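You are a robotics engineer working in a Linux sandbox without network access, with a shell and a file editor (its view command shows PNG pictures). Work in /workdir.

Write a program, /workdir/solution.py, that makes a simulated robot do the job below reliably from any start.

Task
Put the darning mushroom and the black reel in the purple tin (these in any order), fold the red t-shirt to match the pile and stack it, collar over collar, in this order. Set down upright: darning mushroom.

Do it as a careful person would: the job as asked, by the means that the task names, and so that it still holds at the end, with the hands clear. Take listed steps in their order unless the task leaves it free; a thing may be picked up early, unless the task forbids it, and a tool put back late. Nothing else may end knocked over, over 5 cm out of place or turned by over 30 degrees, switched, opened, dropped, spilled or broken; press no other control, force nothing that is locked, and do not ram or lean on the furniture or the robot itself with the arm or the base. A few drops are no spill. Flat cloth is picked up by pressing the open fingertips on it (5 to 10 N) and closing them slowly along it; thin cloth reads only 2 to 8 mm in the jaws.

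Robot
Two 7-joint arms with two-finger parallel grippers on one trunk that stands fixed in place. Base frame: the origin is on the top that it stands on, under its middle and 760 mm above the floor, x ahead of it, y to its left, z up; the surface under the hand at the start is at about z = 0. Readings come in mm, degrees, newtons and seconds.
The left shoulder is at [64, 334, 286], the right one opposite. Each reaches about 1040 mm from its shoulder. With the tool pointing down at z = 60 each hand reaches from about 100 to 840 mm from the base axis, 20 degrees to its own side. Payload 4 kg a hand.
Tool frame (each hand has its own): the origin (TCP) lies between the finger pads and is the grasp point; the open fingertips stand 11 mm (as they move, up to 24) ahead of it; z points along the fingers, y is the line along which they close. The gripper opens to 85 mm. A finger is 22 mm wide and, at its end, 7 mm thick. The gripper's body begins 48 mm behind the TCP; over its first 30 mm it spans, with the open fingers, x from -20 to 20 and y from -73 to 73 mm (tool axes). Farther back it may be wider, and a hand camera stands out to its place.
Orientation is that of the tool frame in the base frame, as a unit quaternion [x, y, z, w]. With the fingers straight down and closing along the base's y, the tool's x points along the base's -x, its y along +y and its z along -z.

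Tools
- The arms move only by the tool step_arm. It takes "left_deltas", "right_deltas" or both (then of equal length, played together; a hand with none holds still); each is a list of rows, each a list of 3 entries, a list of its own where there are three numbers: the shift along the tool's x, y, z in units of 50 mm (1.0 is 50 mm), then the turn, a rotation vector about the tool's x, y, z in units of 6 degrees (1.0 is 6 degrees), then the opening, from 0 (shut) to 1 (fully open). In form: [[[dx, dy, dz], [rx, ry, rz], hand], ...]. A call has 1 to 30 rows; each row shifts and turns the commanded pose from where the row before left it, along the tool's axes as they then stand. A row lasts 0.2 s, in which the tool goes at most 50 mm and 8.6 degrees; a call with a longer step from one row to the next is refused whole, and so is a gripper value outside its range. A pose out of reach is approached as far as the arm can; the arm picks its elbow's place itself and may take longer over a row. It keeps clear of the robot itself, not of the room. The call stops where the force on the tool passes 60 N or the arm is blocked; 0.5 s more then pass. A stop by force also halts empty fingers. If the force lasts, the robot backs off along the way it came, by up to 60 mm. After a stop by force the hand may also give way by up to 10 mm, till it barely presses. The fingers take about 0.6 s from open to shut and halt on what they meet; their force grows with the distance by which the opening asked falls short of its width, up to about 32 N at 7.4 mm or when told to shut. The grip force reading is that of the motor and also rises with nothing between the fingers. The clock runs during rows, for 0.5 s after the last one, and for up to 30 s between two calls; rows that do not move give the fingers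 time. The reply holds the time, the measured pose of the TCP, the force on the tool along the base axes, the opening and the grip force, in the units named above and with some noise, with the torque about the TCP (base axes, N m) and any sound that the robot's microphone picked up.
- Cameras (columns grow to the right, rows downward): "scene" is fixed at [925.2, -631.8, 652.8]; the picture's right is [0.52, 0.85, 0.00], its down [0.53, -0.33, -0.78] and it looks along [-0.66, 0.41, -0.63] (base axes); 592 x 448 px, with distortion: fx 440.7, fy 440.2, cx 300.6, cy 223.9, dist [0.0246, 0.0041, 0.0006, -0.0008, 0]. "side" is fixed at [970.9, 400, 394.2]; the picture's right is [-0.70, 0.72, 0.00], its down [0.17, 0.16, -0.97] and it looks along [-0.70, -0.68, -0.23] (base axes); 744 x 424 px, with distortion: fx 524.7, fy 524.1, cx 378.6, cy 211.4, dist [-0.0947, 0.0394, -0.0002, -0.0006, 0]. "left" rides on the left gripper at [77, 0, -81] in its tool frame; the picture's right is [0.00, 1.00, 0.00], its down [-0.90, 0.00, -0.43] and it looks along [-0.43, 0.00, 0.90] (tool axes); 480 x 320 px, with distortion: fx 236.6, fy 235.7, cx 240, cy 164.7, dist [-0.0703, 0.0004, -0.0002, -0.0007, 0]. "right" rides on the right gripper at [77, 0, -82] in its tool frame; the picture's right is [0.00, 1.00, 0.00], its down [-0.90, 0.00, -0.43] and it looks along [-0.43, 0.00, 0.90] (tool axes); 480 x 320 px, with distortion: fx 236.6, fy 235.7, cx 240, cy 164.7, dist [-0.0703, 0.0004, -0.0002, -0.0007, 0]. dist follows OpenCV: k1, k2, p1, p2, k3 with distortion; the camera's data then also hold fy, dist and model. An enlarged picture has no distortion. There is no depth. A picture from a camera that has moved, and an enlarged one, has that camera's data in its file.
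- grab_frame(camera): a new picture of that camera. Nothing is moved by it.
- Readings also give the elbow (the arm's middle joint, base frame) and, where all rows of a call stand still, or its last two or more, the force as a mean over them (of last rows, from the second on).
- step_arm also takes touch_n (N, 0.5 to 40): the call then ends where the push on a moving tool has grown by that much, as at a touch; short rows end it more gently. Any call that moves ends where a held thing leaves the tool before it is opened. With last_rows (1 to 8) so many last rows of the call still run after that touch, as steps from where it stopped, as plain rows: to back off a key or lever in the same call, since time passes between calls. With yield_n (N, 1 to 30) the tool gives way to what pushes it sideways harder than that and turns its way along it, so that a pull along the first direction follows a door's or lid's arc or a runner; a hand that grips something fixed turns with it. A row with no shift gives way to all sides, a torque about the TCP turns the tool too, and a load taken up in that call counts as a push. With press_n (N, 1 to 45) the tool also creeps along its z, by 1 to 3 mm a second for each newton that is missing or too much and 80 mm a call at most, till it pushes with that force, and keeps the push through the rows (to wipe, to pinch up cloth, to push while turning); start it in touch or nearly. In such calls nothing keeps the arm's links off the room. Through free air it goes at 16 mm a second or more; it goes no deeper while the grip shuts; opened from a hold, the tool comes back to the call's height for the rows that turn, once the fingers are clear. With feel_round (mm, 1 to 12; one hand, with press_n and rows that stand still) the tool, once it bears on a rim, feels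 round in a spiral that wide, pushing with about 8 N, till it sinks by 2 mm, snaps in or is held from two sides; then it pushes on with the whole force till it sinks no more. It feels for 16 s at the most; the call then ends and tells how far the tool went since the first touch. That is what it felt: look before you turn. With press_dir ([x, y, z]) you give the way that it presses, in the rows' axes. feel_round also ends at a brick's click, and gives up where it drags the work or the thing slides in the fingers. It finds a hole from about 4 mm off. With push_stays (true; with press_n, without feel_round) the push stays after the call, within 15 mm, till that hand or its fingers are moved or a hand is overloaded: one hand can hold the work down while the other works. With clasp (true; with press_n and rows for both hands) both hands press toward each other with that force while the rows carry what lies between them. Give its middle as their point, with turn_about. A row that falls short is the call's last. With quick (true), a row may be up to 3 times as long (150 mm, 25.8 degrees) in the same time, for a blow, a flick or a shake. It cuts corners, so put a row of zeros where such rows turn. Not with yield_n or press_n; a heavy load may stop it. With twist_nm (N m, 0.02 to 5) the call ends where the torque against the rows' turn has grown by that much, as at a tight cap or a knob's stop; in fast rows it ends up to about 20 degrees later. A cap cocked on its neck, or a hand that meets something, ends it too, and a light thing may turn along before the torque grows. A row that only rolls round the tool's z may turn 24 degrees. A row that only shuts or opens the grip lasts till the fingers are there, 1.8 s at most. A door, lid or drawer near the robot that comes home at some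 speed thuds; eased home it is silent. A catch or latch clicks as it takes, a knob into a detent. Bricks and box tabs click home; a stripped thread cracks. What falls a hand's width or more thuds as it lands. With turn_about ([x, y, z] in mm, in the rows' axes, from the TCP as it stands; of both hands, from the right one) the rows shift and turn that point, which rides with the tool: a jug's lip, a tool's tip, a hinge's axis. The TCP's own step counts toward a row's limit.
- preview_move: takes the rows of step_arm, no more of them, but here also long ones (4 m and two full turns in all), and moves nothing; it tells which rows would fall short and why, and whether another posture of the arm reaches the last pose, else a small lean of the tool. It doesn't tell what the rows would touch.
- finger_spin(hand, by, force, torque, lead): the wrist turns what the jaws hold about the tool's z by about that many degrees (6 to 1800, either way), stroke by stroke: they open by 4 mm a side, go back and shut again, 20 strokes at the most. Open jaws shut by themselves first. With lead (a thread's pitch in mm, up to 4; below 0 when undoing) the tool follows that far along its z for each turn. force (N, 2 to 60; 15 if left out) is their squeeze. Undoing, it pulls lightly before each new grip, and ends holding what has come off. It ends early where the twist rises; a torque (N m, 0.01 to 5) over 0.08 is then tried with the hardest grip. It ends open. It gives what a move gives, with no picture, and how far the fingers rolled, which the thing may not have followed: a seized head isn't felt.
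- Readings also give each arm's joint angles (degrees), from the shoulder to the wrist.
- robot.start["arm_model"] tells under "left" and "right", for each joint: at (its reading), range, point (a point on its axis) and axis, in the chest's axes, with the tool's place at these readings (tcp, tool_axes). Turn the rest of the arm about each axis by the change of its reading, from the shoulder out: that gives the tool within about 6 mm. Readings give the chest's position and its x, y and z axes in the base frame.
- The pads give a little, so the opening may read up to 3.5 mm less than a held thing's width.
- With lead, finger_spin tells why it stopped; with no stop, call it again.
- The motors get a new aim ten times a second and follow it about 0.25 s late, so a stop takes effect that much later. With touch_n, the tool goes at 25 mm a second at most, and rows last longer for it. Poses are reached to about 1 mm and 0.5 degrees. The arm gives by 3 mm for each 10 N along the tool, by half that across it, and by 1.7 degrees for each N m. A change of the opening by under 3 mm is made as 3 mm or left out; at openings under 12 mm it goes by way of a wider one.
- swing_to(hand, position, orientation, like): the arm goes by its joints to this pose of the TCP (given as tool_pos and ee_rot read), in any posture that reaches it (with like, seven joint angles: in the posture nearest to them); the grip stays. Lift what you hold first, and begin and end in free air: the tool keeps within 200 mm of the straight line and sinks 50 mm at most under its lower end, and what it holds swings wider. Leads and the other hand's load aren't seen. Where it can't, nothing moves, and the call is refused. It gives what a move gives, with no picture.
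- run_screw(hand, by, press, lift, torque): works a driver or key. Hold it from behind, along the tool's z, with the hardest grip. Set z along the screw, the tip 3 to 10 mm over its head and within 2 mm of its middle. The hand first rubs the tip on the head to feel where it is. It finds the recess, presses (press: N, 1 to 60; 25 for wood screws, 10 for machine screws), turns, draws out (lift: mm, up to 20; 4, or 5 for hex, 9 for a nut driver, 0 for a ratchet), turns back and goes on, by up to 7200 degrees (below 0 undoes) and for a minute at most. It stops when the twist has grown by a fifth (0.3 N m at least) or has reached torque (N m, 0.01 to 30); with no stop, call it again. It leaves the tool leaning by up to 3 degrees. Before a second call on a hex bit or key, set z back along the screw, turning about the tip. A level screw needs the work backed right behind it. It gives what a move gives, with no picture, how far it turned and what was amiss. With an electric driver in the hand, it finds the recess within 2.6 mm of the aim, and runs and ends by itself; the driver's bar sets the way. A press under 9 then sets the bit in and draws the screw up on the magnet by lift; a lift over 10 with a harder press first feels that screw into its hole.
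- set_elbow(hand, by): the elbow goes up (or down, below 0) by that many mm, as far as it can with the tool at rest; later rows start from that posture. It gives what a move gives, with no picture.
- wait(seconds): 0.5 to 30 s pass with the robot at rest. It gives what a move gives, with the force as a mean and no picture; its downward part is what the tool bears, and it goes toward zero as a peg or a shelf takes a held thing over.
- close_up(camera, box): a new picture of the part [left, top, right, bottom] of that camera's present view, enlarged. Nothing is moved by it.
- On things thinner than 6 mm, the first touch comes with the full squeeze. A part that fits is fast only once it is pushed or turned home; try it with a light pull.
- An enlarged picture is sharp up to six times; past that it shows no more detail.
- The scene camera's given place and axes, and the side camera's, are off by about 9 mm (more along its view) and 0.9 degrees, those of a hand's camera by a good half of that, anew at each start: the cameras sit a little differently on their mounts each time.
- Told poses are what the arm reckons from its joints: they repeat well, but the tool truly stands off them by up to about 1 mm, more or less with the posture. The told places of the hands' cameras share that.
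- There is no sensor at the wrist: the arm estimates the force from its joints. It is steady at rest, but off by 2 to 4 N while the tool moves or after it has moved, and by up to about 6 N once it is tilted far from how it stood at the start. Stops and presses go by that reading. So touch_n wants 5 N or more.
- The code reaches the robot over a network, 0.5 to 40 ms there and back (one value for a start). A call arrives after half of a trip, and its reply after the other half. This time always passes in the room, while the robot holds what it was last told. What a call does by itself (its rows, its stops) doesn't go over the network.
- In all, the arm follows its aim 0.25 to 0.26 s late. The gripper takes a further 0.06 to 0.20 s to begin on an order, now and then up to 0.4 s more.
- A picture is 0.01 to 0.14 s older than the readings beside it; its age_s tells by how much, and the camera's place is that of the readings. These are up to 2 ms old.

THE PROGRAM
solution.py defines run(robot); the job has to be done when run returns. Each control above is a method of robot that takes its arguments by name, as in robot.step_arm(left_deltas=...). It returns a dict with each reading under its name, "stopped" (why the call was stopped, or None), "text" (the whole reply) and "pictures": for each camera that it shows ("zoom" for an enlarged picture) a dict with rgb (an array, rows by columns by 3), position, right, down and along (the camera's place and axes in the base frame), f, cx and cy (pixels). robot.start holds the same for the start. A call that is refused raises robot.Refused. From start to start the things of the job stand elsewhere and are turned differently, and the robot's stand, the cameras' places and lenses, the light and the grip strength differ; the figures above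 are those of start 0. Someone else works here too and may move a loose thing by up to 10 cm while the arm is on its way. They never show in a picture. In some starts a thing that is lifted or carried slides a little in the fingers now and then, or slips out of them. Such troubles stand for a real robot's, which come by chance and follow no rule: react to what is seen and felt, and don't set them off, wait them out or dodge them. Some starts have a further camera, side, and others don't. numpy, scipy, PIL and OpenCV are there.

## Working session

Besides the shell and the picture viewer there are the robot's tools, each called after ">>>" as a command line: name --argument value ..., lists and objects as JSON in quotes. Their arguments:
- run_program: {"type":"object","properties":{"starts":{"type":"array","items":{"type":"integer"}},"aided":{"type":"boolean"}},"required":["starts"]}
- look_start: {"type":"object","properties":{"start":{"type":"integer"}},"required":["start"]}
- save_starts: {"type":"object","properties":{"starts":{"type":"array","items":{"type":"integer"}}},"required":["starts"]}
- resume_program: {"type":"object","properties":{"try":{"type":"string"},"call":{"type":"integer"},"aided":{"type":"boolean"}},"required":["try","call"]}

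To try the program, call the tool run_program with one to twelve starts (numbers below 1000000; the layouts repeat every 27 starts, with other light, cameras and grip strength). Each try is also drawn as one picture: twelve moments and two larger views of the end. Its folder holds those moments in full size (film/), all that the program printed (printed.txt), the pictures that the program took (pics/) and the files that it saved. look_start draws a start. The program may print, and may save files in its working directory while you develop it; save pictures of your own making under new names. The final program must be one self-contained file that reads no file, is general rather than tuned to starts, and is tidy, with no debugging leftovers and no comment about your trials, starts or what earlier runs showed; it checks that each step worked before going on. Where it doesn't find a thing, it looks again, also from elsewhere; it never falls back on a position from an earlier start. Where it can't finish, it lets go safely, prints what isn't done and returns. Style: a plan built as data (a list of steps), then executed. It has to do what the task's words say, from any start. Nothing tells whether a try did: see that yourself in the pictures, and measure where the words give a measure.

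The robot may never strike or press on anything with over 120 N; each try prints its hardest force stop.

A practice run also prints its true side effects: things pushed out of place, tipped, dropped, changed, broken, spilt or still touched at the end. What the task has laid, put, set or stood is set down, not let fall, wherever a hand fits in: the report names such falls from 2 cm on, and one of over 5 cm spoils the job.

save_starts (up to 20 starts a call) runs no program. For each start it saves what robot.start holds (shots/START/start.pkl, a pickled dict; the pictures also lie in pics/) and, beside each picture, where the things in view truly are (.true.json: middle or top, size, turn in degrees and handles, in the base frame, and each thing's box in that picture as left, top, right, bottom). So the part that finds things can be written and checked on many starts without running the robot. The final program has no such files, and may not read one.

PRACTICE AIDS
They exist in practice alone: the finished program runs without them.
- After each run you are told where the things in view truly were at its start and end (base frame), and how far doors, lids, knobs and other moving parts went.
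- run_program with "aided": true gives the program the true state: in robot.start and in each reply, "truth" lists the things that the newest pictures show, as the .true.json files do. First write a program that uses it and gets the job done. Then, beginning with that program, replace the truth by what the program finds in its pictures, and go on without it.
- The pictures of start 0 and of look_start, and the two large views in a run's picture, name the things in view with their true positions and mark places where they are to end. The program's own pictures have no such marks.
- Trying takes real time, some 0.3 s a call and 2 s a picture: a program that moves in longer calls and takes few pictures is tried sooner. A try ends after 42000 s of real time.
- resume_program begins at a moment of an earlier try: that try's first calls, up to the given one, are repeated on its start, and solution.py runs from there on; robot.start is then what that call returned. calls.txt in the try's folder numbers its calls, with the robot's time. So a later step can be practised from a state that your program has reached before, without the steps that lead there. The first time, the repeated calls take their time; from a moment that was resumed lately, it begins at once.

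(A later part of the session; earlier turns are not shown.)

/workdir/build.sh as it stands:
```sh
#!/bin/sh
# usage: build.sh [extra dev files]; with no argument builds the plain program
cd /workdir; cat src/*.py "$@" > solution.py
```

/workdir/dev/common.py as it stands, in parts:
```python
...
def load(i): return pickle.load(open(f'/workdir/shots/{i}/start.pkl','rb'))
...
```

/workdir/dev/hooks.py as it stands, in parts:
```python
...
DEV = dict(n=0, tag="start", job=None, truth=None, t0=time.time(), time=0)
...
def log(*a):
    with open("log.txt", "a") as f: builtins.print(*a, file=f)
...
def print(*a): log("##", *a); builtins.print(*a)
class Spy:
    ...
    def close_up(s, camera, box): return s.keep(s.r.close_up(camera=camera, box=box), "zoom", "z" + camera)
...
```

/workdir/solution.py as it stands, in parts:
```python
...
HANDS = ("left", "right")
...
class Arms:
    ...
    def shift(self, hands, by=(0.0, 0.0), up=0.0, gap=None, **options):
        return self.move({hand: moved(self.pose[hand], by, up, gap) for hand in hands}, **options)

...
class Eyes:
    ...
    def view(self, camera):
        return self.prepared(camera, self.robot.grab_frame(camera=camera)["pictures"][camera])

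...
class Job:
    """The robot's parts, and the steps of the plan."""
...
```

```bash
cd /workdir; cat src/h_spread.py src/i_fold.py; cat dev/hooks.py dev/x1.py dev/x2.py
```

```text
# ---------------------------------------------------------------- spreading the shirt

FURTHER_MOVE = 5.0
RELAY_PAIRS = [(a, b) for a, b in itertools.permutations(CORNERS, 2) if a[0] == b[0] or a[1] == b[1]]
LINE_SHAPE = np.array([(-30, 0), (120, 55), (250, 70), (380, 70), (490, 30), (490, -30), (380, -70), (250, -70), (120, -55)])
LONG_SHAPE = np.array([(0, 250), (100, 240), (200, 210), (290, 150), (290, 0), (290, -150), (200, -210), (100, -240),
                       (0, -250), (-15, -120), (-15, 0), (-15, 120)])
DEEP_SHAPE = np.array([(-10, 170), (120, 200), (250, 235), (350, 220), (440, 170), (440, 0), (440, -170), (350, -220),
                       (250, -235), (120, -200), (-10, -170), (-20, -60), (-20, 60)])
FLAT_SHAPE = np.r_[PATTERN, [(u, side * v) for side in (1, -1) for u, v in ((0, 50), (0, 105), (85, 155), (170, 155))]]


def spot_of(corner, face=1):
    """Where a corner is pinched, in the frame of a shirt that lies face down (1) or face up (-1)."""
    return (CORNERS[corner] + INSET * CORNER_INWARD[corner]) * [1, face]


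class Relay:
    """Laying the shirt flat by two of its corners, with a given face down."""

    def __init__(self, pair, face):
        self.pair, self.face = pair, face
        self.finishes = face == 1 and any(name == "hem" for name, _ in pair)
        left, right = (spot_of(corner, face) for corner in pair)
        middle, trailing = (left + right) / 2, left_of(unit(right - left))
        self.side = np.sign(trailing @ ([PATTERN_MIDDLE, 0] - middle))
        self.held = Frame(middle, self.side * trailing)
        self.span, self.shape = norm(left - right), self.held.local(FLAT_SHAPE)

    def result(self, frames):
        """The shirt's frames after it has been laid from these frames of the held line."""
        origin, ahead = (frames.at(*self.held.local(np.array(point))) for point in ((0.0, 0.0), (1.0, 0.0)))
        return Frame(origin, ahead - origin)


class Placer:
    """Finds where on the desk the shirt can be laid so that the next moves are in reach."""

    def __init__(self, desk, hands):
        self.desk, self.hands, self.planner = desk, hands, hands.planner
        self.relays = [Relay(pair, face) for pair in RELAY_PAIRS for face in (1, -1)]
        axes = toward(np.arange(0.0, 360, 10))
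        self.frames = Frame(np.repeat(desk.places, len(axes), 0), np.tile(axes, (len(desk.places), 1)))
        self.samples = self.sample_folds()
        self.rankings = self.rank_relays()

    @staticmethod
    def spaced(frames, cost, count, distance, angle):
        """The cheapest frames, with their costs, that differ by that distance or that angle."""
        cost, chosen = cost.copy(), []
        while len(chosen) < count and cost.min() < np.inf:
            best = Frame(frames.origin[cost.argmin()], frames.axis[cost.argmin()])
            chosen.append((cost.min(), best))
            cost[(norm(frames.origin - best.origin) < distance) & (frames.axis @ best.axis > toward(angle)[0])] = np.inf
        return chosen

    def layings(self, hands, span, side, shape, overhang):
        """The better frames for the held line, with cloth of this shape trailing along their axes, and their costs."""
        frames, depth = self.frames, shape[:, 0].max()

        def reach(along, z):
            if len(hands) == 1:
                return self.planner.reach(hands[0], frames.at(along), z)
            return self.planner.reach_of_both(frames.at(along, side * span / 2), frames.at(along, -side * span / 2), z)

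        cost = np.maximum(reach(0, 0), reach(depth + 35, depth + 20))
        keep = np.argsort(cost + self.desk.crowding(frames.at(depth * 0.9), 40))[:len(cost) // 5]
        frames, cost = Frame(frames.origin[keep], frames.axis[keep]), cost[keep]
        cost += np.max([self.desk.crowding(frames.at(u, v), overhang) for u, v in shape], 0)
        cost += 0.4 * np.max([self.desk.crowding(frames.at(u + 35, v), 200) for u, v in shape if u > depth / 2], 0)
        return frames, cost

    def rank(self, hands, span, side, shape, afterwards, overhang):
        frames, cost = self.layings(hands, span, side, shape, overhang)
        return self.spaced(frames, cost + afterwards(frames), 2, 70, 18)

    def side_cost(self, frames):
        """A cost for folding in the sides of a shirt that lies in these frames."""
        return np.max([self.planner.reach_of_either(frames.at(u, side * v)) + self.desk.crowding(frames.at(u, side * v), 5)
                       for side in (1, -1) for u, v in ((10, 150), (305, 235))], 0)

    def end_cost(self, frame):
        """The cost of folding up the hem of a shirt in this frame and of stacking it."""
        crease = NECK[0] - self.desk.pile_size[0]
        moves = (self.hands.choose([move]) for move in (
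            hem_move(frame, (0, 0), crease), stack_move(frame, (crease, crease), NECK[0], self.desk)))
        return max(move.cost if move else 3 * FEASIBLE for move in moves)

    def sample_folds(self):
        frames = self.frames
        ends = [self.planner.reach_of_both(frames.at(u, FOLD_HOLD), frames.at(u, -FOLD_HOLD)) for u in (20, 325)]
        turn = np.abs(wrap(heading(frames.axis) - heading(self.desk.pile.axis)))
        rough = self.side_cost(frames) + np.max(ends, 0) + over(turn - 70, 22) + self.desk.crowding(frames.at(400), 30)
        return [(self.end_cost(frame), frame) for cost, frame in self.spaced(frames, rough, 70, 45, 15) if cost < 14]

    def folding_cost(self, frames):
        """A cost for folding and stacking a shirt that lies face down in these frames, from the samples around."""
        weights = np.array([np.exp(-(norm(frames.origin - frame.origin) / 42) ** 2
                                   - (norm(frames.axis - frame.axis) / 0.26) ** 2) for _, frame in self.samples])
        costs = np.array([cost for cost, _ in self.samples])
        return self.side_cost(frames) + (costs @ weights + 0.05 * 5 * FEASIBLE) / (weights.sum(0) + 0.05)

    def rank_relays(self):
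        """The best frames for each relay, rated with all the moves that have to follow it till the shirt is folded."""
        layings, picks, costs = {}, {}, {}
        for relay in self.relays:
            layings[relay] = frames, cost = self.layings(HANDS, relay.span, relay.side, relay.shape, -5)
            result = relay.result(frames)
            picks[relay] = {pair: self.planner.reach_of_both(*(result.at(*spot_of(c, relay.face)) for c in pair))
                            for pair in RELAY_PAIRS}
            costs[relay] = cost + (self.folding_cost(result) if relay.finishes else np.inf)
        for _ in range(3):
            least = {relay: cost.min() for relay, cost in costs.items()}
            for relay, (_, cost) in layings.items():
                onward = np.min([picks[relay][other.pair] + least[other] for other in self.relays], 0)
                costs[relay] = np.minimum(costs[relay], cost + FURTHER_MOVE + onward)
        return {relay: self.spaced(layings[relay][0], cost, 4, 70, 18) for relay, cost in costs.items()}

    def line_frames(self, hand):
        def afterwards(frames):
            ends = frames.at(0), frames.at(440)
            return np.minimum(self.planner.reach_of_both(*ends), self.planner.reach_of_both(*ends[::-1]))
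        if hand not in self.rankings:
            self.rankings[hand] = self.rank([hand], 0, 1, LINE_SHAPE, afterwards, -40)
        return self.rankings[hand]

    def sheet_frames(self, span, side, shape):
        def afterwards(frames):
            far = shape[:, 0].max() - 30
            return 0.4 * self.planner.reach_of_both(frames.at(far, side * 150), frames.at(far, -side * 150))
        if (span, side) not in self.rankings:
            self.rankings[span, side] = self.rank(HANDS, span, side, shape, afterwards, -30)
        return self.rankings[span, side]


class Spreader:
    """Turns the heap into a flat shirt, face down, one looked-at move after the other."""

    def __init__(self, shirt):
        self.shirt, self.hands = shirt, shirt.hands
        self.placer = Placer(shirt.desk, shirt.hands)
        self.last, self.blind_lays = None, 0

    @staticmethod
    def laying(holds, span, side, shape, ranking, extra=0.0):
        for cost, frame in ranking:
            yield Move(holds, laying_course(holds, span, frame, side, shape[:, 0].max()), -25 * frame.axis,
                       np.array([frame.at(u, v) for u, v in shape]), span, 0.7 * cost + extra)

    def usable(self, tip):
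        return self.shirt.desk.overhang(tip.point) < 12

    def drags(self, cloth):
        """Hanging the shirt from one tip and drawing it out into a line."""
        for tip in filter(self.usable, cloth.tips()[:4] or [cloth.tip_at(cloth.ends()[0])]):
            for hand in HANDS:
                yield from self.laying({hand: hold_at(tip)}, 0, 1, LINE_SHAPE, self.placer.line_frames(hand),
                                       40 * (tip.share - 0.2) + 0.5)

    def stretches(self, tips, extra=0.0):
        """Stretching the shirt between two tips, whichever corners they may be."""
        span, shape = (460, LONG_SHAPE) if norm(tips[0].point - tips[1].point) > 345 else (290, DEEP_SHAPE)
        for order, side in itertools.product(itertools.permutations(tips), (1, -1)):
            holds = {hand: hold_at(tip, 22) for hand, tip in zip(HANDS, order)}
            if all(map(self.usable, tips)) and self.hands.planner.reach_of_both(*(t.point for t in order)) < 14:
                yield from self.laying(holds, span, side, shape, self.placer.sheet_frames(span, side, shape), extra)

    def untanglings(self, cloth):
        """The two ends of a line; after a stretch, the tip that hung lowest and one of those that were held."""
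        tips = cloth.tips()
        if self.last is None or len(tips) < 2 or self.blind_lays >= 3:
            return
        held = [pose[:2] for pose in self.last.path[-1].values()]
        near = [min(tips, key=lambda tip: norm(tip.point - spot) + 150 * tip.share) for spot in held]
        if len(held) == 1:
            far = max(tips, key=lambda tip: norm(tip.point - held[0]) - 200 * tip.share)
        else:
            line = Frame(held[0], unit(held[1] - held[0]))
            far = max(tips, key=lambda tip: abs(line.local(tip.point)[1]) - 500 * tip.share)
        for tip, thickness in zip(near, self.hands.thicknesses):
            if norm(tip.point - far.point) > (300 if len(held) == 1 else 170):
                yield from self.stretches((tip, far), 15 * tip.share + 0.8 * thickness - 7)

    def relayings(self, corners, face):
        """Laying the shirt flat by two neighbouring corners that are in sight."""
        for relay in self.placer.relays:
            tips = [corners.get((name, side * face)) for name, side in relay.pair]
            if all(tips) and all(map(self.usable, tips)) and self.hands.planner.reach_of_both(
                    *(tip.point for tip in tips)) < 14:
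                holds = {hand: hold_at(tip) for hand, tip in zip(HANDS, tips)}
                yield from self.laying(holds, relay.span + 12, relay.side, relay.shape, self.placer.rankings[relay])

    def spread(self):
        """Gives the frame of the flat shirt."""
        self.last = None
        for _ in range(16):
            cloth, move = self.shirt.look(), None
            frame, misfit = cloth.fit_pattern() if cloth.spread > 0.58 else (None, 1.0)
            if misfit < 0.63:
                face = self.shirt.face(frame)
                if face == 1 and cloth.lies_flat(frame) and max(
                        self.placer.side_cost(frame), self.placer.end_cost(frame)) < 2.5 * FEASIBLE:
                    return frame
                move = self.hands.choose(self.relayings(cloth.corners(frame), face), 6 * FEASIBLE)
            if move is None:
                move = self.hands.choose(self.untanglings(cloth))
                self.blind_lays += 1
            if move is None:
                move, self.blind_lays = self.hands.choose(self.drags(cloth), 6 * FEASIBLE), 0
            if move is None:
                raise Trouble("the shirt lies out of reach")
            self.last = None
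            self.shirt.handle(move, cloth)
            self.last = move
        raise Trouble("the shirt does not come to lie flat")


# ---------------------------------------------------------------- folding and stacking

class Shirt:
    """Spreads, folds and stacks the red t-shirt."""

    def __init__(self, eyes, desk):
        self.eyes, self.desk, self.hands = eyes, desk, ClothHands(eyes)
        self.spreader = Spreader(self)
        self.expected = ring(desk.shirt_place, 140)
        self.frame = self.hand = self.view = None

    def look(self, z=5.0):
        self.hand, self.view, sheet, mask = self.eyes.inspect(is_red, z, 0.2 * SHIRT_AREA, self.expected)
        cloth = Cloth(sheet, mask)
        self.expected = cloth.outline[::len(cloth.outline) // 14]
        return cloth

    def face(self, frame):
        """1 if the shirt lies face down, -1 if face up."""
        collar = corners_of(Frame(frame.at(370), frame.axis), 150, 190)
        return -1 if shows_front(self.eyes.close_up(self.hand, self.view, at_level(collar, 5)), frame) else 1

    def handle(self, move, cloth):
        self.hands.perform(move, cloth)
        self.expected = self.expected if move.outcome is None else move.outcome

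    def spread(self):
        self.frame = self.spreader.spread()

    def flap_holds(self, cloth, side):
        """Holds on what lies beyond the side crease: the hem's corner and the sleeve, or else the farthest bulge."""
        along, across = (self.frame.local(cloth.outline) * [1, side]).T
        beyond = across - self.desk.pile_size[1] / 2

        def hold(u):
            edge = across[np.abs(along - u) < 7].max()
            return Hold(self.frame.at(u, side * (edge - INSET + 2)), -side * left_of(self.frame.axis))

        if beyond.max() < 20:
            return []
        corner = (across - along).argmax()
        if beyond[corner] > 25 and beyond[along > 240].max() > 25:
            return [hold(along[corner] + 15), hold(along[np.where(along > 240, across, 0).argmax()])]
        return [hold(along[beyond > beyond.max() - 4].mean())]

    def flap_move(self, holds):
        landings = {}
        for hand, hold in holds.items():
            along, across = self.frame.local(hold.spot)
            landings[hand] = self.frame.at(along, np.sign(across) * self.desk.pile_size[1] - across)
        inward = next(iter(holds.values())).inward
        return Move(holds, folding_course(holds, landings, 14), 32 * inward, None)

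    def fold_side(self, side):
        for _ in range(3):
            cloth = self.look()
            holds = self.flap_holds(cloth, side)
            if not holds:
                return
            together = self.hands.choose([self.flap_move(dict(zip(HANDS, order))) for order in
                                          itertools.permutations(holds, 2)], FEASIBLE)
            for move in [together] if together else [
                    self.hands.choose([self.flap_move({hand: hold}) for hand in HANDS], 6 * FEASIBLE) for hold in holds]:
                if move is None:
                    raise Trouble("a side of the shirt lies out of reach")
                self.handle(move, cloth)

    def strip(self, cloth):
        """Centres the frame on the folded strip; gives where along it the hands meet its lower edge, and its top."""
        self.frame = Frame(self.frame.at(0, np.mean(np.percentile(self.frame.local(cloth.points)[:, 1], [1, 99]))),
                           self.frame.axis)
        along, across = self.frame.local(cloth.points).T
        return [along[np.abs(across - side * FOLD_HOLD) < 10].min() for side in (1, -1)], along.max()

    def fold_hem(self):
        cloth = self.look(8)
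        edges, top = self.strip(cloth)
        move = self.hands.choose([hem_move(self.frame, edges, top - self.desk.pile_size[0])], 6 * FEASIBLE)
        if move is None:
            raise Trouble("the hem lies out of reach")
        self.handle(move, cloth)

    def stack(self):
        self.desk.find_pile(corners_of(self.desk.pile, *self.desk.pile_size))
        cloth = self.look(12)
        edges, top = self.strip(cloth)
        move = self.hands.choose([stack_move(self.frame, edges, top, self.desk)], 6 * FEASIBLE)
        if move is None:
            raise Trouble("the folded shirt cannot be carried to the pile")
        self.handle(move, cloth)
        self.look(PILE_TOP + 15)


# ---------------------------------------------------------------- the job

class Job:
    """The robot's parts, and the steps of the plan."""

    def __init__(self, robot):
        self.arms = Arms(robot, Planner(robot.start))
        self.eyes = Eyes(robot, self.arms)
        self.desk = self.tin = self.shirt = None

    def survey(self):
        self.desk = Desk(self.eyes)
        self.arms.planner.heights = self.desk.heights
        self.tin, self.shirt = Tin(self.eyes), Shirt(self.eyes, self.desk)

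    def let_go(self):
        """Lowers whatever the hands may hold till they touch, opens them and raises them."""
        arms = self.arms
        holding = [hand for hand in HANDS if arms.pose[hand][GAP] == 0 and arms.gap(hand) > 0.9]
        with suppress(Trouble):
            if holding:
                arms.carry([{hand: moved(arms.pose[hand], up=min(0, 90 - arms.pose[hand][2])) for hand in holding}])
                arms.move({hand: moved(arms.pose[hand], up=min(0, 15 - arms.pose[hand][2])) for hand in holding},
                          step=5, touch_n=6)
        for hand in HANDS:
            with suppress(Trouble):
                if arms.pose[hand][GAP] < 40:
                    arms.shift([hand], gap=42)
                if arms.pose[hand][2] < 110:
                    arms.shift([hand], up=110 - arms.pose[hand][2])


@dataclass
class Step:
    """A part of the job; after trouble the plan goes on from the step that `back_to` names, or from this one."""
    name: str
    action: object
    tries: int = 4
    back_to: str = None


PLAN = [
    Step("survey the desk", lambda job: job.survey()),
    Step("put the darning mushroom in the tin", lambda job: job.tin.stow(MUSHROOM)),
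    Step("put the black reel in the tin", lambda job: job.tin.stow(REEL)),
    Step("spread the shirt face down", lambda job: job.shirt.spread(), 6),
    Step("fold in its left side", lambda job: job.shirt.fold_side(1)),
    Step("fold in its right side", lambda job: job.shirt.fold_side(-1)),
    Step("fold up its hem", lambda job: job.shirt.fold_hem(), 2),
    Step("stack it on the pile", lambda job: job.shirt.stack(), 2),
]


def run(robot):
    job, index, failures, undone = Job(robot), 0, {}, []
    names = [step.name for step in PLAN]
    while index < len(PLAN):
        step = PLAN[index]
        try:
            step.action(job)
            index += 1
        except (Trouble, robot.Refused) as trouble:
            print(f"{step.name}: {trouble}")
            job.let_go()
            failures[index] = failures.get(index, 0) + 1
            if failures[index] < step.tries:
                index = names.index(step.back_to or step.name)
            elif "tin" in step.name:
                undone.append(step.name)
                index += 1
            else:
                undone += names[index:]
                break
    print("not done: " + "; ".join(undone) if undone else "all steps are done")


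# ================================================================ development hooks
import builtins, pickle, time, traceback
MOCK = globals().get("MOCK", False)
DEV = dict(n=0, tag="start", job=None, truth=None, t0=time.time(), time=0)
np.set_printoptions(precision=0, suppress=True, linewidth=250)
def log(*a):
    with open("log.txt", "a") as f: builtins.print(*a, file=f)
def ints(v): return np.rint(np.asarray(v, float)).astype(int).tolist()
def print(*a): log("##", *a); builtins.print(*a)
class Spy:
    def __init__(s, robot): s.r = robot; s.start = robot.start; s.Refused = robot.Refused
    def step_arm(s, **kw):
        if time.time() - DEV["t0"] > DEV.get("limit", 8400): raise RuntimeError("dev time limit")
        t = time.time(); r = s.r.step_arm(**kw); arms = DEV["job"].arms; DEV["time"] = r["time"]
        n = len(kw.get("left_deltas") or kw.get("right_deltas")); parts = []
        for h in HANDS:
            if h + "_deltas" in kw:
                parts.append(f"{h[0]} {ints(arms.pose[h][:6])} e{norm(tcp_of(arms.pose[h]) - r[h + '_tool_pos']):.0f} F{ints(r[h + '_ft_force'])} g{r[h + '_finger_gap']} j{ints(r[h + '_joint angles'])}".replace(", ", " "))
        log(f"  . {DEV['tag']} t={r['time']} n{n} [{time.time() - t:.0f}s]", " | ".join(parts))
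        for l in r["text"].split("\n"):
            if l and not l.startswith(("left_", "right_", "time", "chest")) and "joints allow" not in l: log("  !", l[:260])
        return r
    def keep(s, r, key, name):
        p = dict(r["pictures"][key]); p["truth"] = r.get("truth"); p["time"] = DEV["time"]
        if DEV["job"]: p["pose"] = {h: moved(DEV["job"].arms.now(h), gap=DEV["job"].arms.gap(h)) for h in HANDS}
        DEV["file"] = f"p{DEV['n']:03d}_{DEV['tag']}_{name}.pkl"
        pickle.dump(p, open(DEV["file"], "wb")); DEV["n"] += 1
        for t in r.get("truth") or []:
            if "centre" in t or "own_corners" in t: DEV.setdefault("things", {})[t["name"]] = t
        return r
    def grab_frame(s, camera): return s.keep(s.r.grab_frame(camera=camera), camera, camera)
    def close_up(s, camera, box): return s.keep(s.r.close_up(camera=camera, box=box), "zoom", "z" + camera)
def snap(*cams):
    for c in cams:
        if c in DEV["spy"].start["pictures"] and not MOCK: DEV["spy"].grab_frame(c)
def hook(cls, name, tag=None, before=None, after=None):
    f = getattr(cls, name)
    def g(*a, **k):
        old = DEV["tag"]; DEV["tag"] = tag or old; t = time.process_time()
        try:
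            if before: before(*a, **k)
            r = f(*a, **k); DEV["cpu"] = time.process_time() - t
            if after: after(r, *a, **k)
            return r
        except Trouble as e:
            if tag: log("  trouble in", name, e)
            raise
        finally: DEV["tag"] = old
    setattr(cls, name, g)
def true(name): return DEV.get("things", {}).get(name, {})
def shirt_truth():
    t = true("red t-shirt")
    return np.array(t["own_corners"] + [t["neck"]], float) if t else None
def true_face():
    C = shirt_truth()
    if C is None: return 0
    cross = lambda a, b, c: (b[0] - a[0]) * (c[1] - a[1]) - (b[1] - a[1]) * (c[0] - a[0])
    return int(np.sign(sum(cross(C[0], C[i], C[i + 1]) for i in (1, 2)) + cross(C[2], C[4], C[3]))) * (1 if MOCK else FACE_SIGN)
FACE_SIGN = -1
def note(**kw): pickle.dump(kw, open(DEV["file"][:-4] + ".note", "wb"))
def after_look(c, shirt, *a):
    C = shirt_truth(); note(outline=c.outline)
    log(f"LOOK {DEV['file']} t={DEV['time']} wall={time.time() - DEV['t0']:.0f} spread {c.spread:.2f} truth", None if C is None else ints(C), true("red t-shirt").get("lies_open"), true("red t-shirt").get("top_z"))
hook(Job, "__init__", after=lambda r, job, robot: DEV.update(job=job))
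def after_desk(r, d, eyes):
    log("DESK", ints(d.pile.origin), ints(heading(d.pile.axis)), ints(d.pile_size), "true", true("folded yellow t-shirt").get("centre"), true("folded yellow t-shirt").get("yaw"), "places", len(d.places))
    pickle.dump(dict(corner=d.sheet.corner, clear=d.clearances.astype("f2"), pile=(d.pile.origin, d.pile.axis), size=d.pile_size, places=d.places), open("desk.note", "wb"))
hook(Desk, "__init__", "desk", after=after_desk)
hook(Desk, "find_pile", "pile")
hook(Tin, "look_for", "things")
hook(Tin, "approach", "approach")
hook(Tin, "stow", "stow")
hook(Tin, "track", after=lambda r, tin, v: log("TIN", DEV["file"], ints(tin.frame.origin), ints(heading(tin.frame.axis)), "true", true("purple tin").get("centre"), true("purple tin").get("yaw")))
hook(Tin, "locate", after=lambda r, tin, t, v, near, radius: log("FIND", DEV["file"], t.name, r, ints(tin.places.get(t, [0, 0])), round(float(t.find(v, tin.places[t], 15, tin.level(tin.places[t]))[1]), 2) if r else "", "true", true(t.name).get("centre"), true(t.name).get("tilt")))
hook(Shirt, "look", "look", after=after_look)
hook(Cloth, "fit_pattern", after=lambda r, c: log("FIT", ints(r[0].origin), ints(heading(r[0].axis)), round(r[1], 2), list(c.corners(r[0])), "flat", c.lies_flat(r[0]), "foldcost", [round(float(f(r[0])), 1) for f in (DEV["job"].shirt.spreader.placer.side_cost, DEV["job"].shirt.spreader.placer.end_cost)]))
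def after_face(r, shirt, frame):
    note(frame=(frame.origin, frame.axis), face=true_face()); log("FACE", DEV["file"], r, "true", true_face())
hook(Shirt, "face", "face", after=after_face)
hook(Placer, "end_cost", "rate")
hook(ClothHands, "choose", after=lambda m, *a: DEV["tag"] != "rate" and log("CHOSE", m and f"cost {m.cost:.1f} span {m.span:.0f} " + " ".join(f"{h} {ints(o.spot)} in {ints(heading(o.inward))} -> {ints(m.path[-1][h][:3])}" for h, o in m.holds.items()) + f" stroke {ints(heading(m.stroke))}", f"cpu {DEV['cpu']:.1f}"))
hook(ClothHands, "correction", after=lambda r, s, hand, hold, cloth: (note(spot=hold.spot + r, inward=hold.inward, outline=cloth.outline + r), log("CORR", DEV["file"], ints(r))))
hook(ClothHands, "pinch", "pinch", after=lambda r, s, move, c: snap(*move.holds))
hook(ClothHands, "stretch", "stretch", after=lambda r, s, span: log("STRETCH", ints(span), "->", ints(r)))
hook(ClothHands, "perform", "carry")
hook(ClothHands, "let_go", "letgo", before=lambda s, hands, stroke: snap("scene", *hands), after=lambda r, s, hands, stroke: snap(*hands))
hook(Job, "let_go", "recover", before=lambda job: snap("scene", "side"))
for _n in ("drags", "untanglings", "relayings"): hook(Spreader, _n, before=lambda *a, _n=_n: log("TRY", _n))
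for _n in ("fold_side", "fold_hem", "stack"): hook(Shirt, _n, before=lambda s, *a, _n=_n: log("STEP", _n, *a))
_run = run
def run(robot):
    DEV["spy"] = Spy(robot)
    if "setup" in globals(): setup(robot)
    try: _run(DEV["spy"])
    except Exception: log(traceback.format_exc()); builtins.print(traceback.format_exc()[-600:])
    DEV["tag"] = "end"; snap("scene", "side"); log("END t", DEV["time"], "wall", round(time.time() - DEV["t0"]))
def shows_front(view, frame): return true_face() == -1
def shows_front(view, frame): return true_face() == -1
PLAN[3:] = [Step("look", lambda job: job.shirt.look())]
```

```bash
cd /workdir; for r in 008_start23 009_start16 010_start0 011_start3 011_start11 011_start12; do echo $r; grep -h "^END\|^LOOK" runs/$r/log.txt 2>/dev/null | cut -c1-70 | tail -2; done; ls runs/011_start3 | head -40; cat /tmp/fing.py; cat dev/S.py
```

```text
008_start23
009_start16
010_start0
LOOK p015_look_right.pkl t=72.3 wall=300 spread 0.21 truth [[736, -303
END t 72.3 wall 302
011_start3
LOOK p249_look_right.pkl t=626.9 wall=8218 spread 0.28 truth [[779, -3
END t 640.0 wall 8480
011_start11
LOOK p250_look_left.pkl t=294.9 wall=3806 spread 0.31 truth [[351, -28
END t 294.9 wall 3808
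011_start12
LOOK p131_look_left.pkl t=338.0 wall=5269 spread 0.30 truth [[525, -12
END t 338.0 wall 5271
calls.txt
desk.note
film
film.png
log.txt
p000_desk_scene.pkl
p001_desk_scene.pkl
p002_pile_left.pkl
p003_pile_zleft.pkl
p004_desk_right.pkl
p005_desk_right.pkl
p006_start_scene.pkl
p007_things_left.pkl
p008_things_zleft.pkl
p009_things_zleft.pkl
p010_approach_left.pkl
p011_recover_scene.pkl
p012_recover_side.pkl
p013_things_left.pkl
p014_things_zleft.pkl
p015_things_zleft.pkl
p016_approach_left.pkl
p017_stow_left.pkl
p018_stow_left.pkl
p019_things_left.pkl
p020_things_zleft.pkl
p021_things_zleft.pkl
p022_approach_left.pkl
p023_stow_left.pkl
p024_stow_left.pkl
p025_look_right.note
p025_look_right.pkl
p026_pinch_right.note
p026_pinch_right.pkl
p027_pinch_right.pkl
p028_letgo_scene.pkl
p029_letgo_right.pkl
p030_letgo_right.pkl
p031_look_right.pkl
p032_look_right.note
import sys; sys.path.insert(0,'/workdir/dev')
from S import *
ims=[]
for s in (0,1,3,5,9,12):
  for h in S.HANDS:
    f=sorted(glob.glob(f'/workdir/runs/011_start{s}/p*_pinch_{h}.note'))[1][:-5]+'.pkl'; v=view(f); pose=v.p['pose'][h]; half,tip=pose[6]/2,S.finger_length(pose[6])
    k=3; x0,y0=160,140; im=cv2.resize(v.rgb[y0:y0+100,x0:x0+160],None,fx=k,fy=k,interpolation=cv2.INTER_CUBIC).clip(0,255); im=np.ascontiguousarray((255*(im/255)**.55).astype('u1'))
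    for side in(1,-1):
        for x in(11,-11):
            c=np.array([(x,side*half,tip-37),(x,side*half,tip),(x,side*(half+7),tip),(x,side*(half+7),tip-37)])
            px=(v.project(S.tcp_of(pose)+c@S.axes_of(pose).T)-[x0,y0]+.5)*k-.5; cv2.polylines(im,[np.rint(px).astype('i4')],False,(0,255,0) if x>0 else (0,200,255),1)
    ims.append(label(im,f'{s} {h} gap {pose[6]}'))
show(ims,4,1)
import sys,glob,types,pickle,os,numpy as np,cv2
from PIL import Image
S=types.ModuleType('sol'); sys.modules['sol']=S; exec(compile(''.join(open(f).read() for f in sorted(glob.glob('/workdir/src/*.py'))),'sol','exec'),S.__dict__)
_pl={}; WB=True
def view(f):
    p=pickle.load(open(f,'rb')); cam=f[:-4].split('_')[-1].lstrip('z'); st=int(f.split('start')[1].split('/')[0]); gp=f'/workdir/shots/{st}/start.pkl'
    v=S.View(p,S.white_gains(pickle.load(open(gp,'rb'))['pictures'][cam]['rgb']) if os.path.exists(gp) and WB else 1.); v.T={}; v.p=p; v.name=f.split('start')[1].replace('.pkl','')
    for t in p.get('truth') or []:
        if 'centre' in t: v.T[t['name']]=t
    cam=f[:-4].split('_')[-1]; cam=cam[1:] if cam[0]=='z' else cam; v.cam=cam; v.zoom=f[:-4].split('_')[-1][0]=='z'
    if 'pose' in p:
        i=int(f.split('start')[1].split('/')[0])%27
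        if i not in _pl: _pl[i]=S.Planner(pickle.load(open(f'/workdir/shots/{i}/start.pkl','rb')))
        for h,pose in p['pose'].items():
            first=len(S.HAND_BALLS)*(h==cam); v.hide_balls(_pl[i].balls(h,pose)[first:],S.RADII[first:])
            if h==cam: v.hide_fingers(pose)
    return v
def show(ims,cols,gamma=.75):
    ims=list(ims)
    while len(ims)%cols: ims.append(ims[0]*0)
    im=np.vstack([np.hstack(ims[i:i+cols]) for i in range(0,len(ims),cols)]).clip(0,255); Image.fromarray((255*(im/255.)**gamma).astype('u1')).save('/workdir/view/a.png')
def label(im,t,y=12): im=np.ascontiguousarray(im); cv2.putText(im,t,(2,y),0,.38,(255,255,0),1); return im
```

```bash
cd /workdir; python3 - <<'E'
import pickle,numpy as np
s=pickle.load(open('shots/0/start.pkl','rb'))
print(s.keys()); print(s['arm_model']); 
E
cat dev/kin.py; ls shots
```

```text
dict_keys(['stopped', 'text', 'time', 'left_tool_pos', 'left_ee_rot', 'left_ft_force', 'left_wrist_torque', 'left_finger_gap', 'left_finger_force', 'left_joint angles', 'left_elbow', 'right_tool_pos', 'right_ee_rot', 'right_ft_force', 'right_wrist_torque', 'right_finger_gap', 'right_finger_force', 'right_joint angles', 'right_elbow', 'chest position', 'chest axes', 'pictures', 'arm_model'])
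{'left': {'at': [43.76, 34.21, 1.08, 46.97, -0.61, 98.82, 137.03], 'range': [[-175.0, 175.0], [-126.0, 126.0], [-175.0, 175.0], [2.0, 145.0], [-175.0, 175.0], [-117.0, 117.0], [-175.0, 175.0]], 'point': [[60.0, 330.0, -128.3], [63.7, 333.9, 0.0], [153.6, 256.7, 174.0], [234.6, 170.2, 347.9], [381.0, 25.2, 379.8], [457.5, -46.3, 396.1], [457.4, -46.4, 228.6]], 'axis': [[0.0, 0.0, -1.0], [0.6917, 0.7222, 0.0], [0.4061, -0.3889, 0.827], [0.6802, 0.7329, 0.0106], [0.7232, -0.6734, 0.1534], [0.6815, 0.7319, 0.0002], [0.0002, 0.0001, -1.0]], 'slides': [False, False, False, False, False, False, False], 'tcp': [457.5, -46.4, 86.6], 'tool_axes': [[-1.0, -0.0001, -0.0002], [-0.0001, 1.0, 0.0001], [0.0002, 0.0001, -1.0]]}, 'right': {'at': [-3.16, 18.5, 39.81, 77.3, -11.71, 88.33, -138.14], 'range': [[-175.0, 175.0], [-126.0, 126.0], [-175.0, 175.0], [2.0, 145.0], [-175.0, 175.0], [-117.0, 117.0], [-175.0, 175.0]], 'point': [[60.0, -330.0, -128.3], [59.7, -335.4, 0.0], [126.0, -345.4, 199.5], [196.8, -344.4, 397.7], [356.2, -478.7, 390.3], [435.2, -549.2, 387.2], [435.3, -549.1, 219.8]], 'axis': [[0.0, 0.0, 1.0], [0.0552, 0.9985, 0.0], [-0.3169, 0.0175, -0.9483], [0.6486, 0.7335, -0.2032], [-0.7448, 0.6666, 0.0293], [0.6669, 0.7451, -0.0002], [0.0003, 0.0, 1.0]], 'slides': [False, False, False, False, False, False, False], 'tcp': [435.2, -549.1, 77.7], 'tool_axes': [[-1.0, -0.0005, 0.0003], [-0.0005, 1.0, 0.0], [-0.0003, 0.0, -1.0]]}}
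import numpy as np
from scipy.spatial.transform import Rotation as Rot
def rodr(a,t):
    K=np.array([[0,-a[2],a[1]],[a[2],0,-a[0]],[-a[1],a[0],0]]); return np.eye(3)+np.sin(t)*K+(1-np.cos(t))*K@K
class Arm:
    def __init__(s,start,h):
        m=start['arm_model'][h]; c=np.array(start['chest position'])
        s.q0=np.radians(m['at']); s.lim=np.radians(m['range']); s.pt=np.array(m['point'])+c; s.ax=np.array(m['axis']); s.ax/=np.linalg.norm(s.ax,axis=1)[:,None]
        s.tcp=np.array(m['tcp'])+c; s.R0=Rot.from_matrix(np.array(m['tool_axes']).T).as_matrix()
    def fk(s,q):
        R=np.eye(3); t=np.zeros(3); P=[];A=[]
        for i in range(7):
            P.append(R@s.pt[i]+t); A.append(R@s.ax[i])
            Q=rodr(s.ax[i],q[i]-s.q0[i]); t=t+R@(s.pt[i]-Q@s.pt[i]); R=R@Q
        return R@s.tcp+t,R@s.R0,np.array(P),np.array(A)
    def ik(s,p,R,q,n=60):
        q=q.copy()
        for it in range(n):
            x,X,P,A=s.fk(q); e=np.r_[(p-x)/300,Rot.from_matrix(R@X.T).as_rotvec()]
            J=np.vstack([np.cross(A,x-P).T/300,A.T]); Ji=J.T@np.linalg.inv(J@J.T+1e-3*np.eye(6))
            mid=s.lim.mean(1); half=(s.lim[:,1]-s.lim[:,0])/2
            g=-0.05*((q-mid)/half)**5; g[2]-=0.03*q[2]
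            d=Ji@e+(np.eye(7)-Ji@J)@g; d*=min(1,.3/np.abs(d).max()); q=np.clip(q+d,s.lim[:,0]+.03,s.lim[:,1]-.03); q[3]=max(q[3],.2)
        x,X,P,A=s.fk(q)
        return q,np.linalg.norm(p-x),np.degrees(Rot.from_matrix(R@X.T).magnitude())
if __name__=='__main__':
    from common import *
    np.set_printoptions(precision=1,suppress=True)
    s=load(1)
    for h in('left','right'):
        a=Arm(s,h); x,X,P,A=a.fk(np.zeros(7)); print(h,x,X,P,A,sep='\n')
0
1
10
11
12
13
14
15
16
17
18
19
2
20
21
22
23
24
25
26
3
4
5
6
7
8
9
```

```bash
cd /workdir; cat > dev/e4.py <<'E'
def run(robot):
    import time
    log("wall", time.time())
    spy = DEV["spy"] = Spy(robot)
    job = Job(spy); arms = job.arms; P = arms.planner
    def dump(name, r):
        log("=====", name); log({k: v for k, v in r.items() if k not in ("pictures", "text", "truth")} if isinstance(r, dict) else r); log(r.get("text") if isinstance(r, dict) else "")
    def attempt(name, f):
        t = time.time()
        try: r = f(); dump(name + f" [{time.time() - t:.1f}s]", r); return r
        except Exception as e: log("=====", name, "EXC", type(e), e)
    for gap in (85, 40, 0):
        arms.shift(HANDS, gap=gap); arms.shift(HANDS, gap=gap, rows=2)
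        DEV["tag"] = f"gap{gap}"
        for h in HANDS:
            v = job.eyes.view(h)
            if gap < 85: spy.close_up(h, [160, 130, 320, 237])
    z = [0, 0, 0]
    attempt("preview ok", lambda: robot.preview_move(left_deltas=[[[0, 0, 1], z, 1], [[0, 0, 2], z, 1]]))
    attempt("preview far", lambda: robot.preview_move(left_deltas=[[[0, 0, 1], z, 1], [[-14, 0, 0], z, 1], [[14, 0, 0], z, 1]]))
    attempt("preview clash", lambda: robot.preview_move(left_deltas=[[[0, 0, 1], z, 1], [[0, -9, -1], z, 1]], right_deltas=[[z, z, 1], [z, z, 1]]))
    attempt("preview body", lambda: robot.preview_move(left_deltas=[[[0, 0, 1], z, 1], [[9, 1, 0], z, 1]]))
    attempt("preview spin", lambda: robot.preview_move(left_deltas=[[z, [0, 0, 15], 1], [z, [0, 0, 15], 1], [z, [0, 0, 15], 1]]))
    attempt("preview spin2", lambda: robot.preview_move(left_deltas=[[z, [0, 0, -15], 1], [z, [0, 0, -15], 1], [z, [0, 0, -15], 1]]))
    attempt("elbow down", lambda: robot.set_elbow(hand="left", by=-120))
    attempt("elbow up", lambda: robot.set_elbow(hand="left", by=300))
    attempt("elbow up r", lambda: robot.set_elbow(hand="right", by=300))
    r = attempt("wait", lambda: robot.wait(seconds=0.5))
    p = np.array(r["left_tool_pos"]) + [0, 150, 0]
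    attempt("swing", lambda: robot.swing_to(hand="left", position=list(p), orientation=list(r["left_ee_rot"])))
    q = list(r["left_joint angles"]); q[2] += 30
    attempt("swing like", lambda: robot.swing_to(hand="left", position=list(p), orientation=list(r["left_ee_rot"]), like=q))
    log("wall", time.time())
E
./build.sh dev/hooks.py dev/e4.py; python3 -m py_compile solution.py && echo ok
```

```text
ok
```

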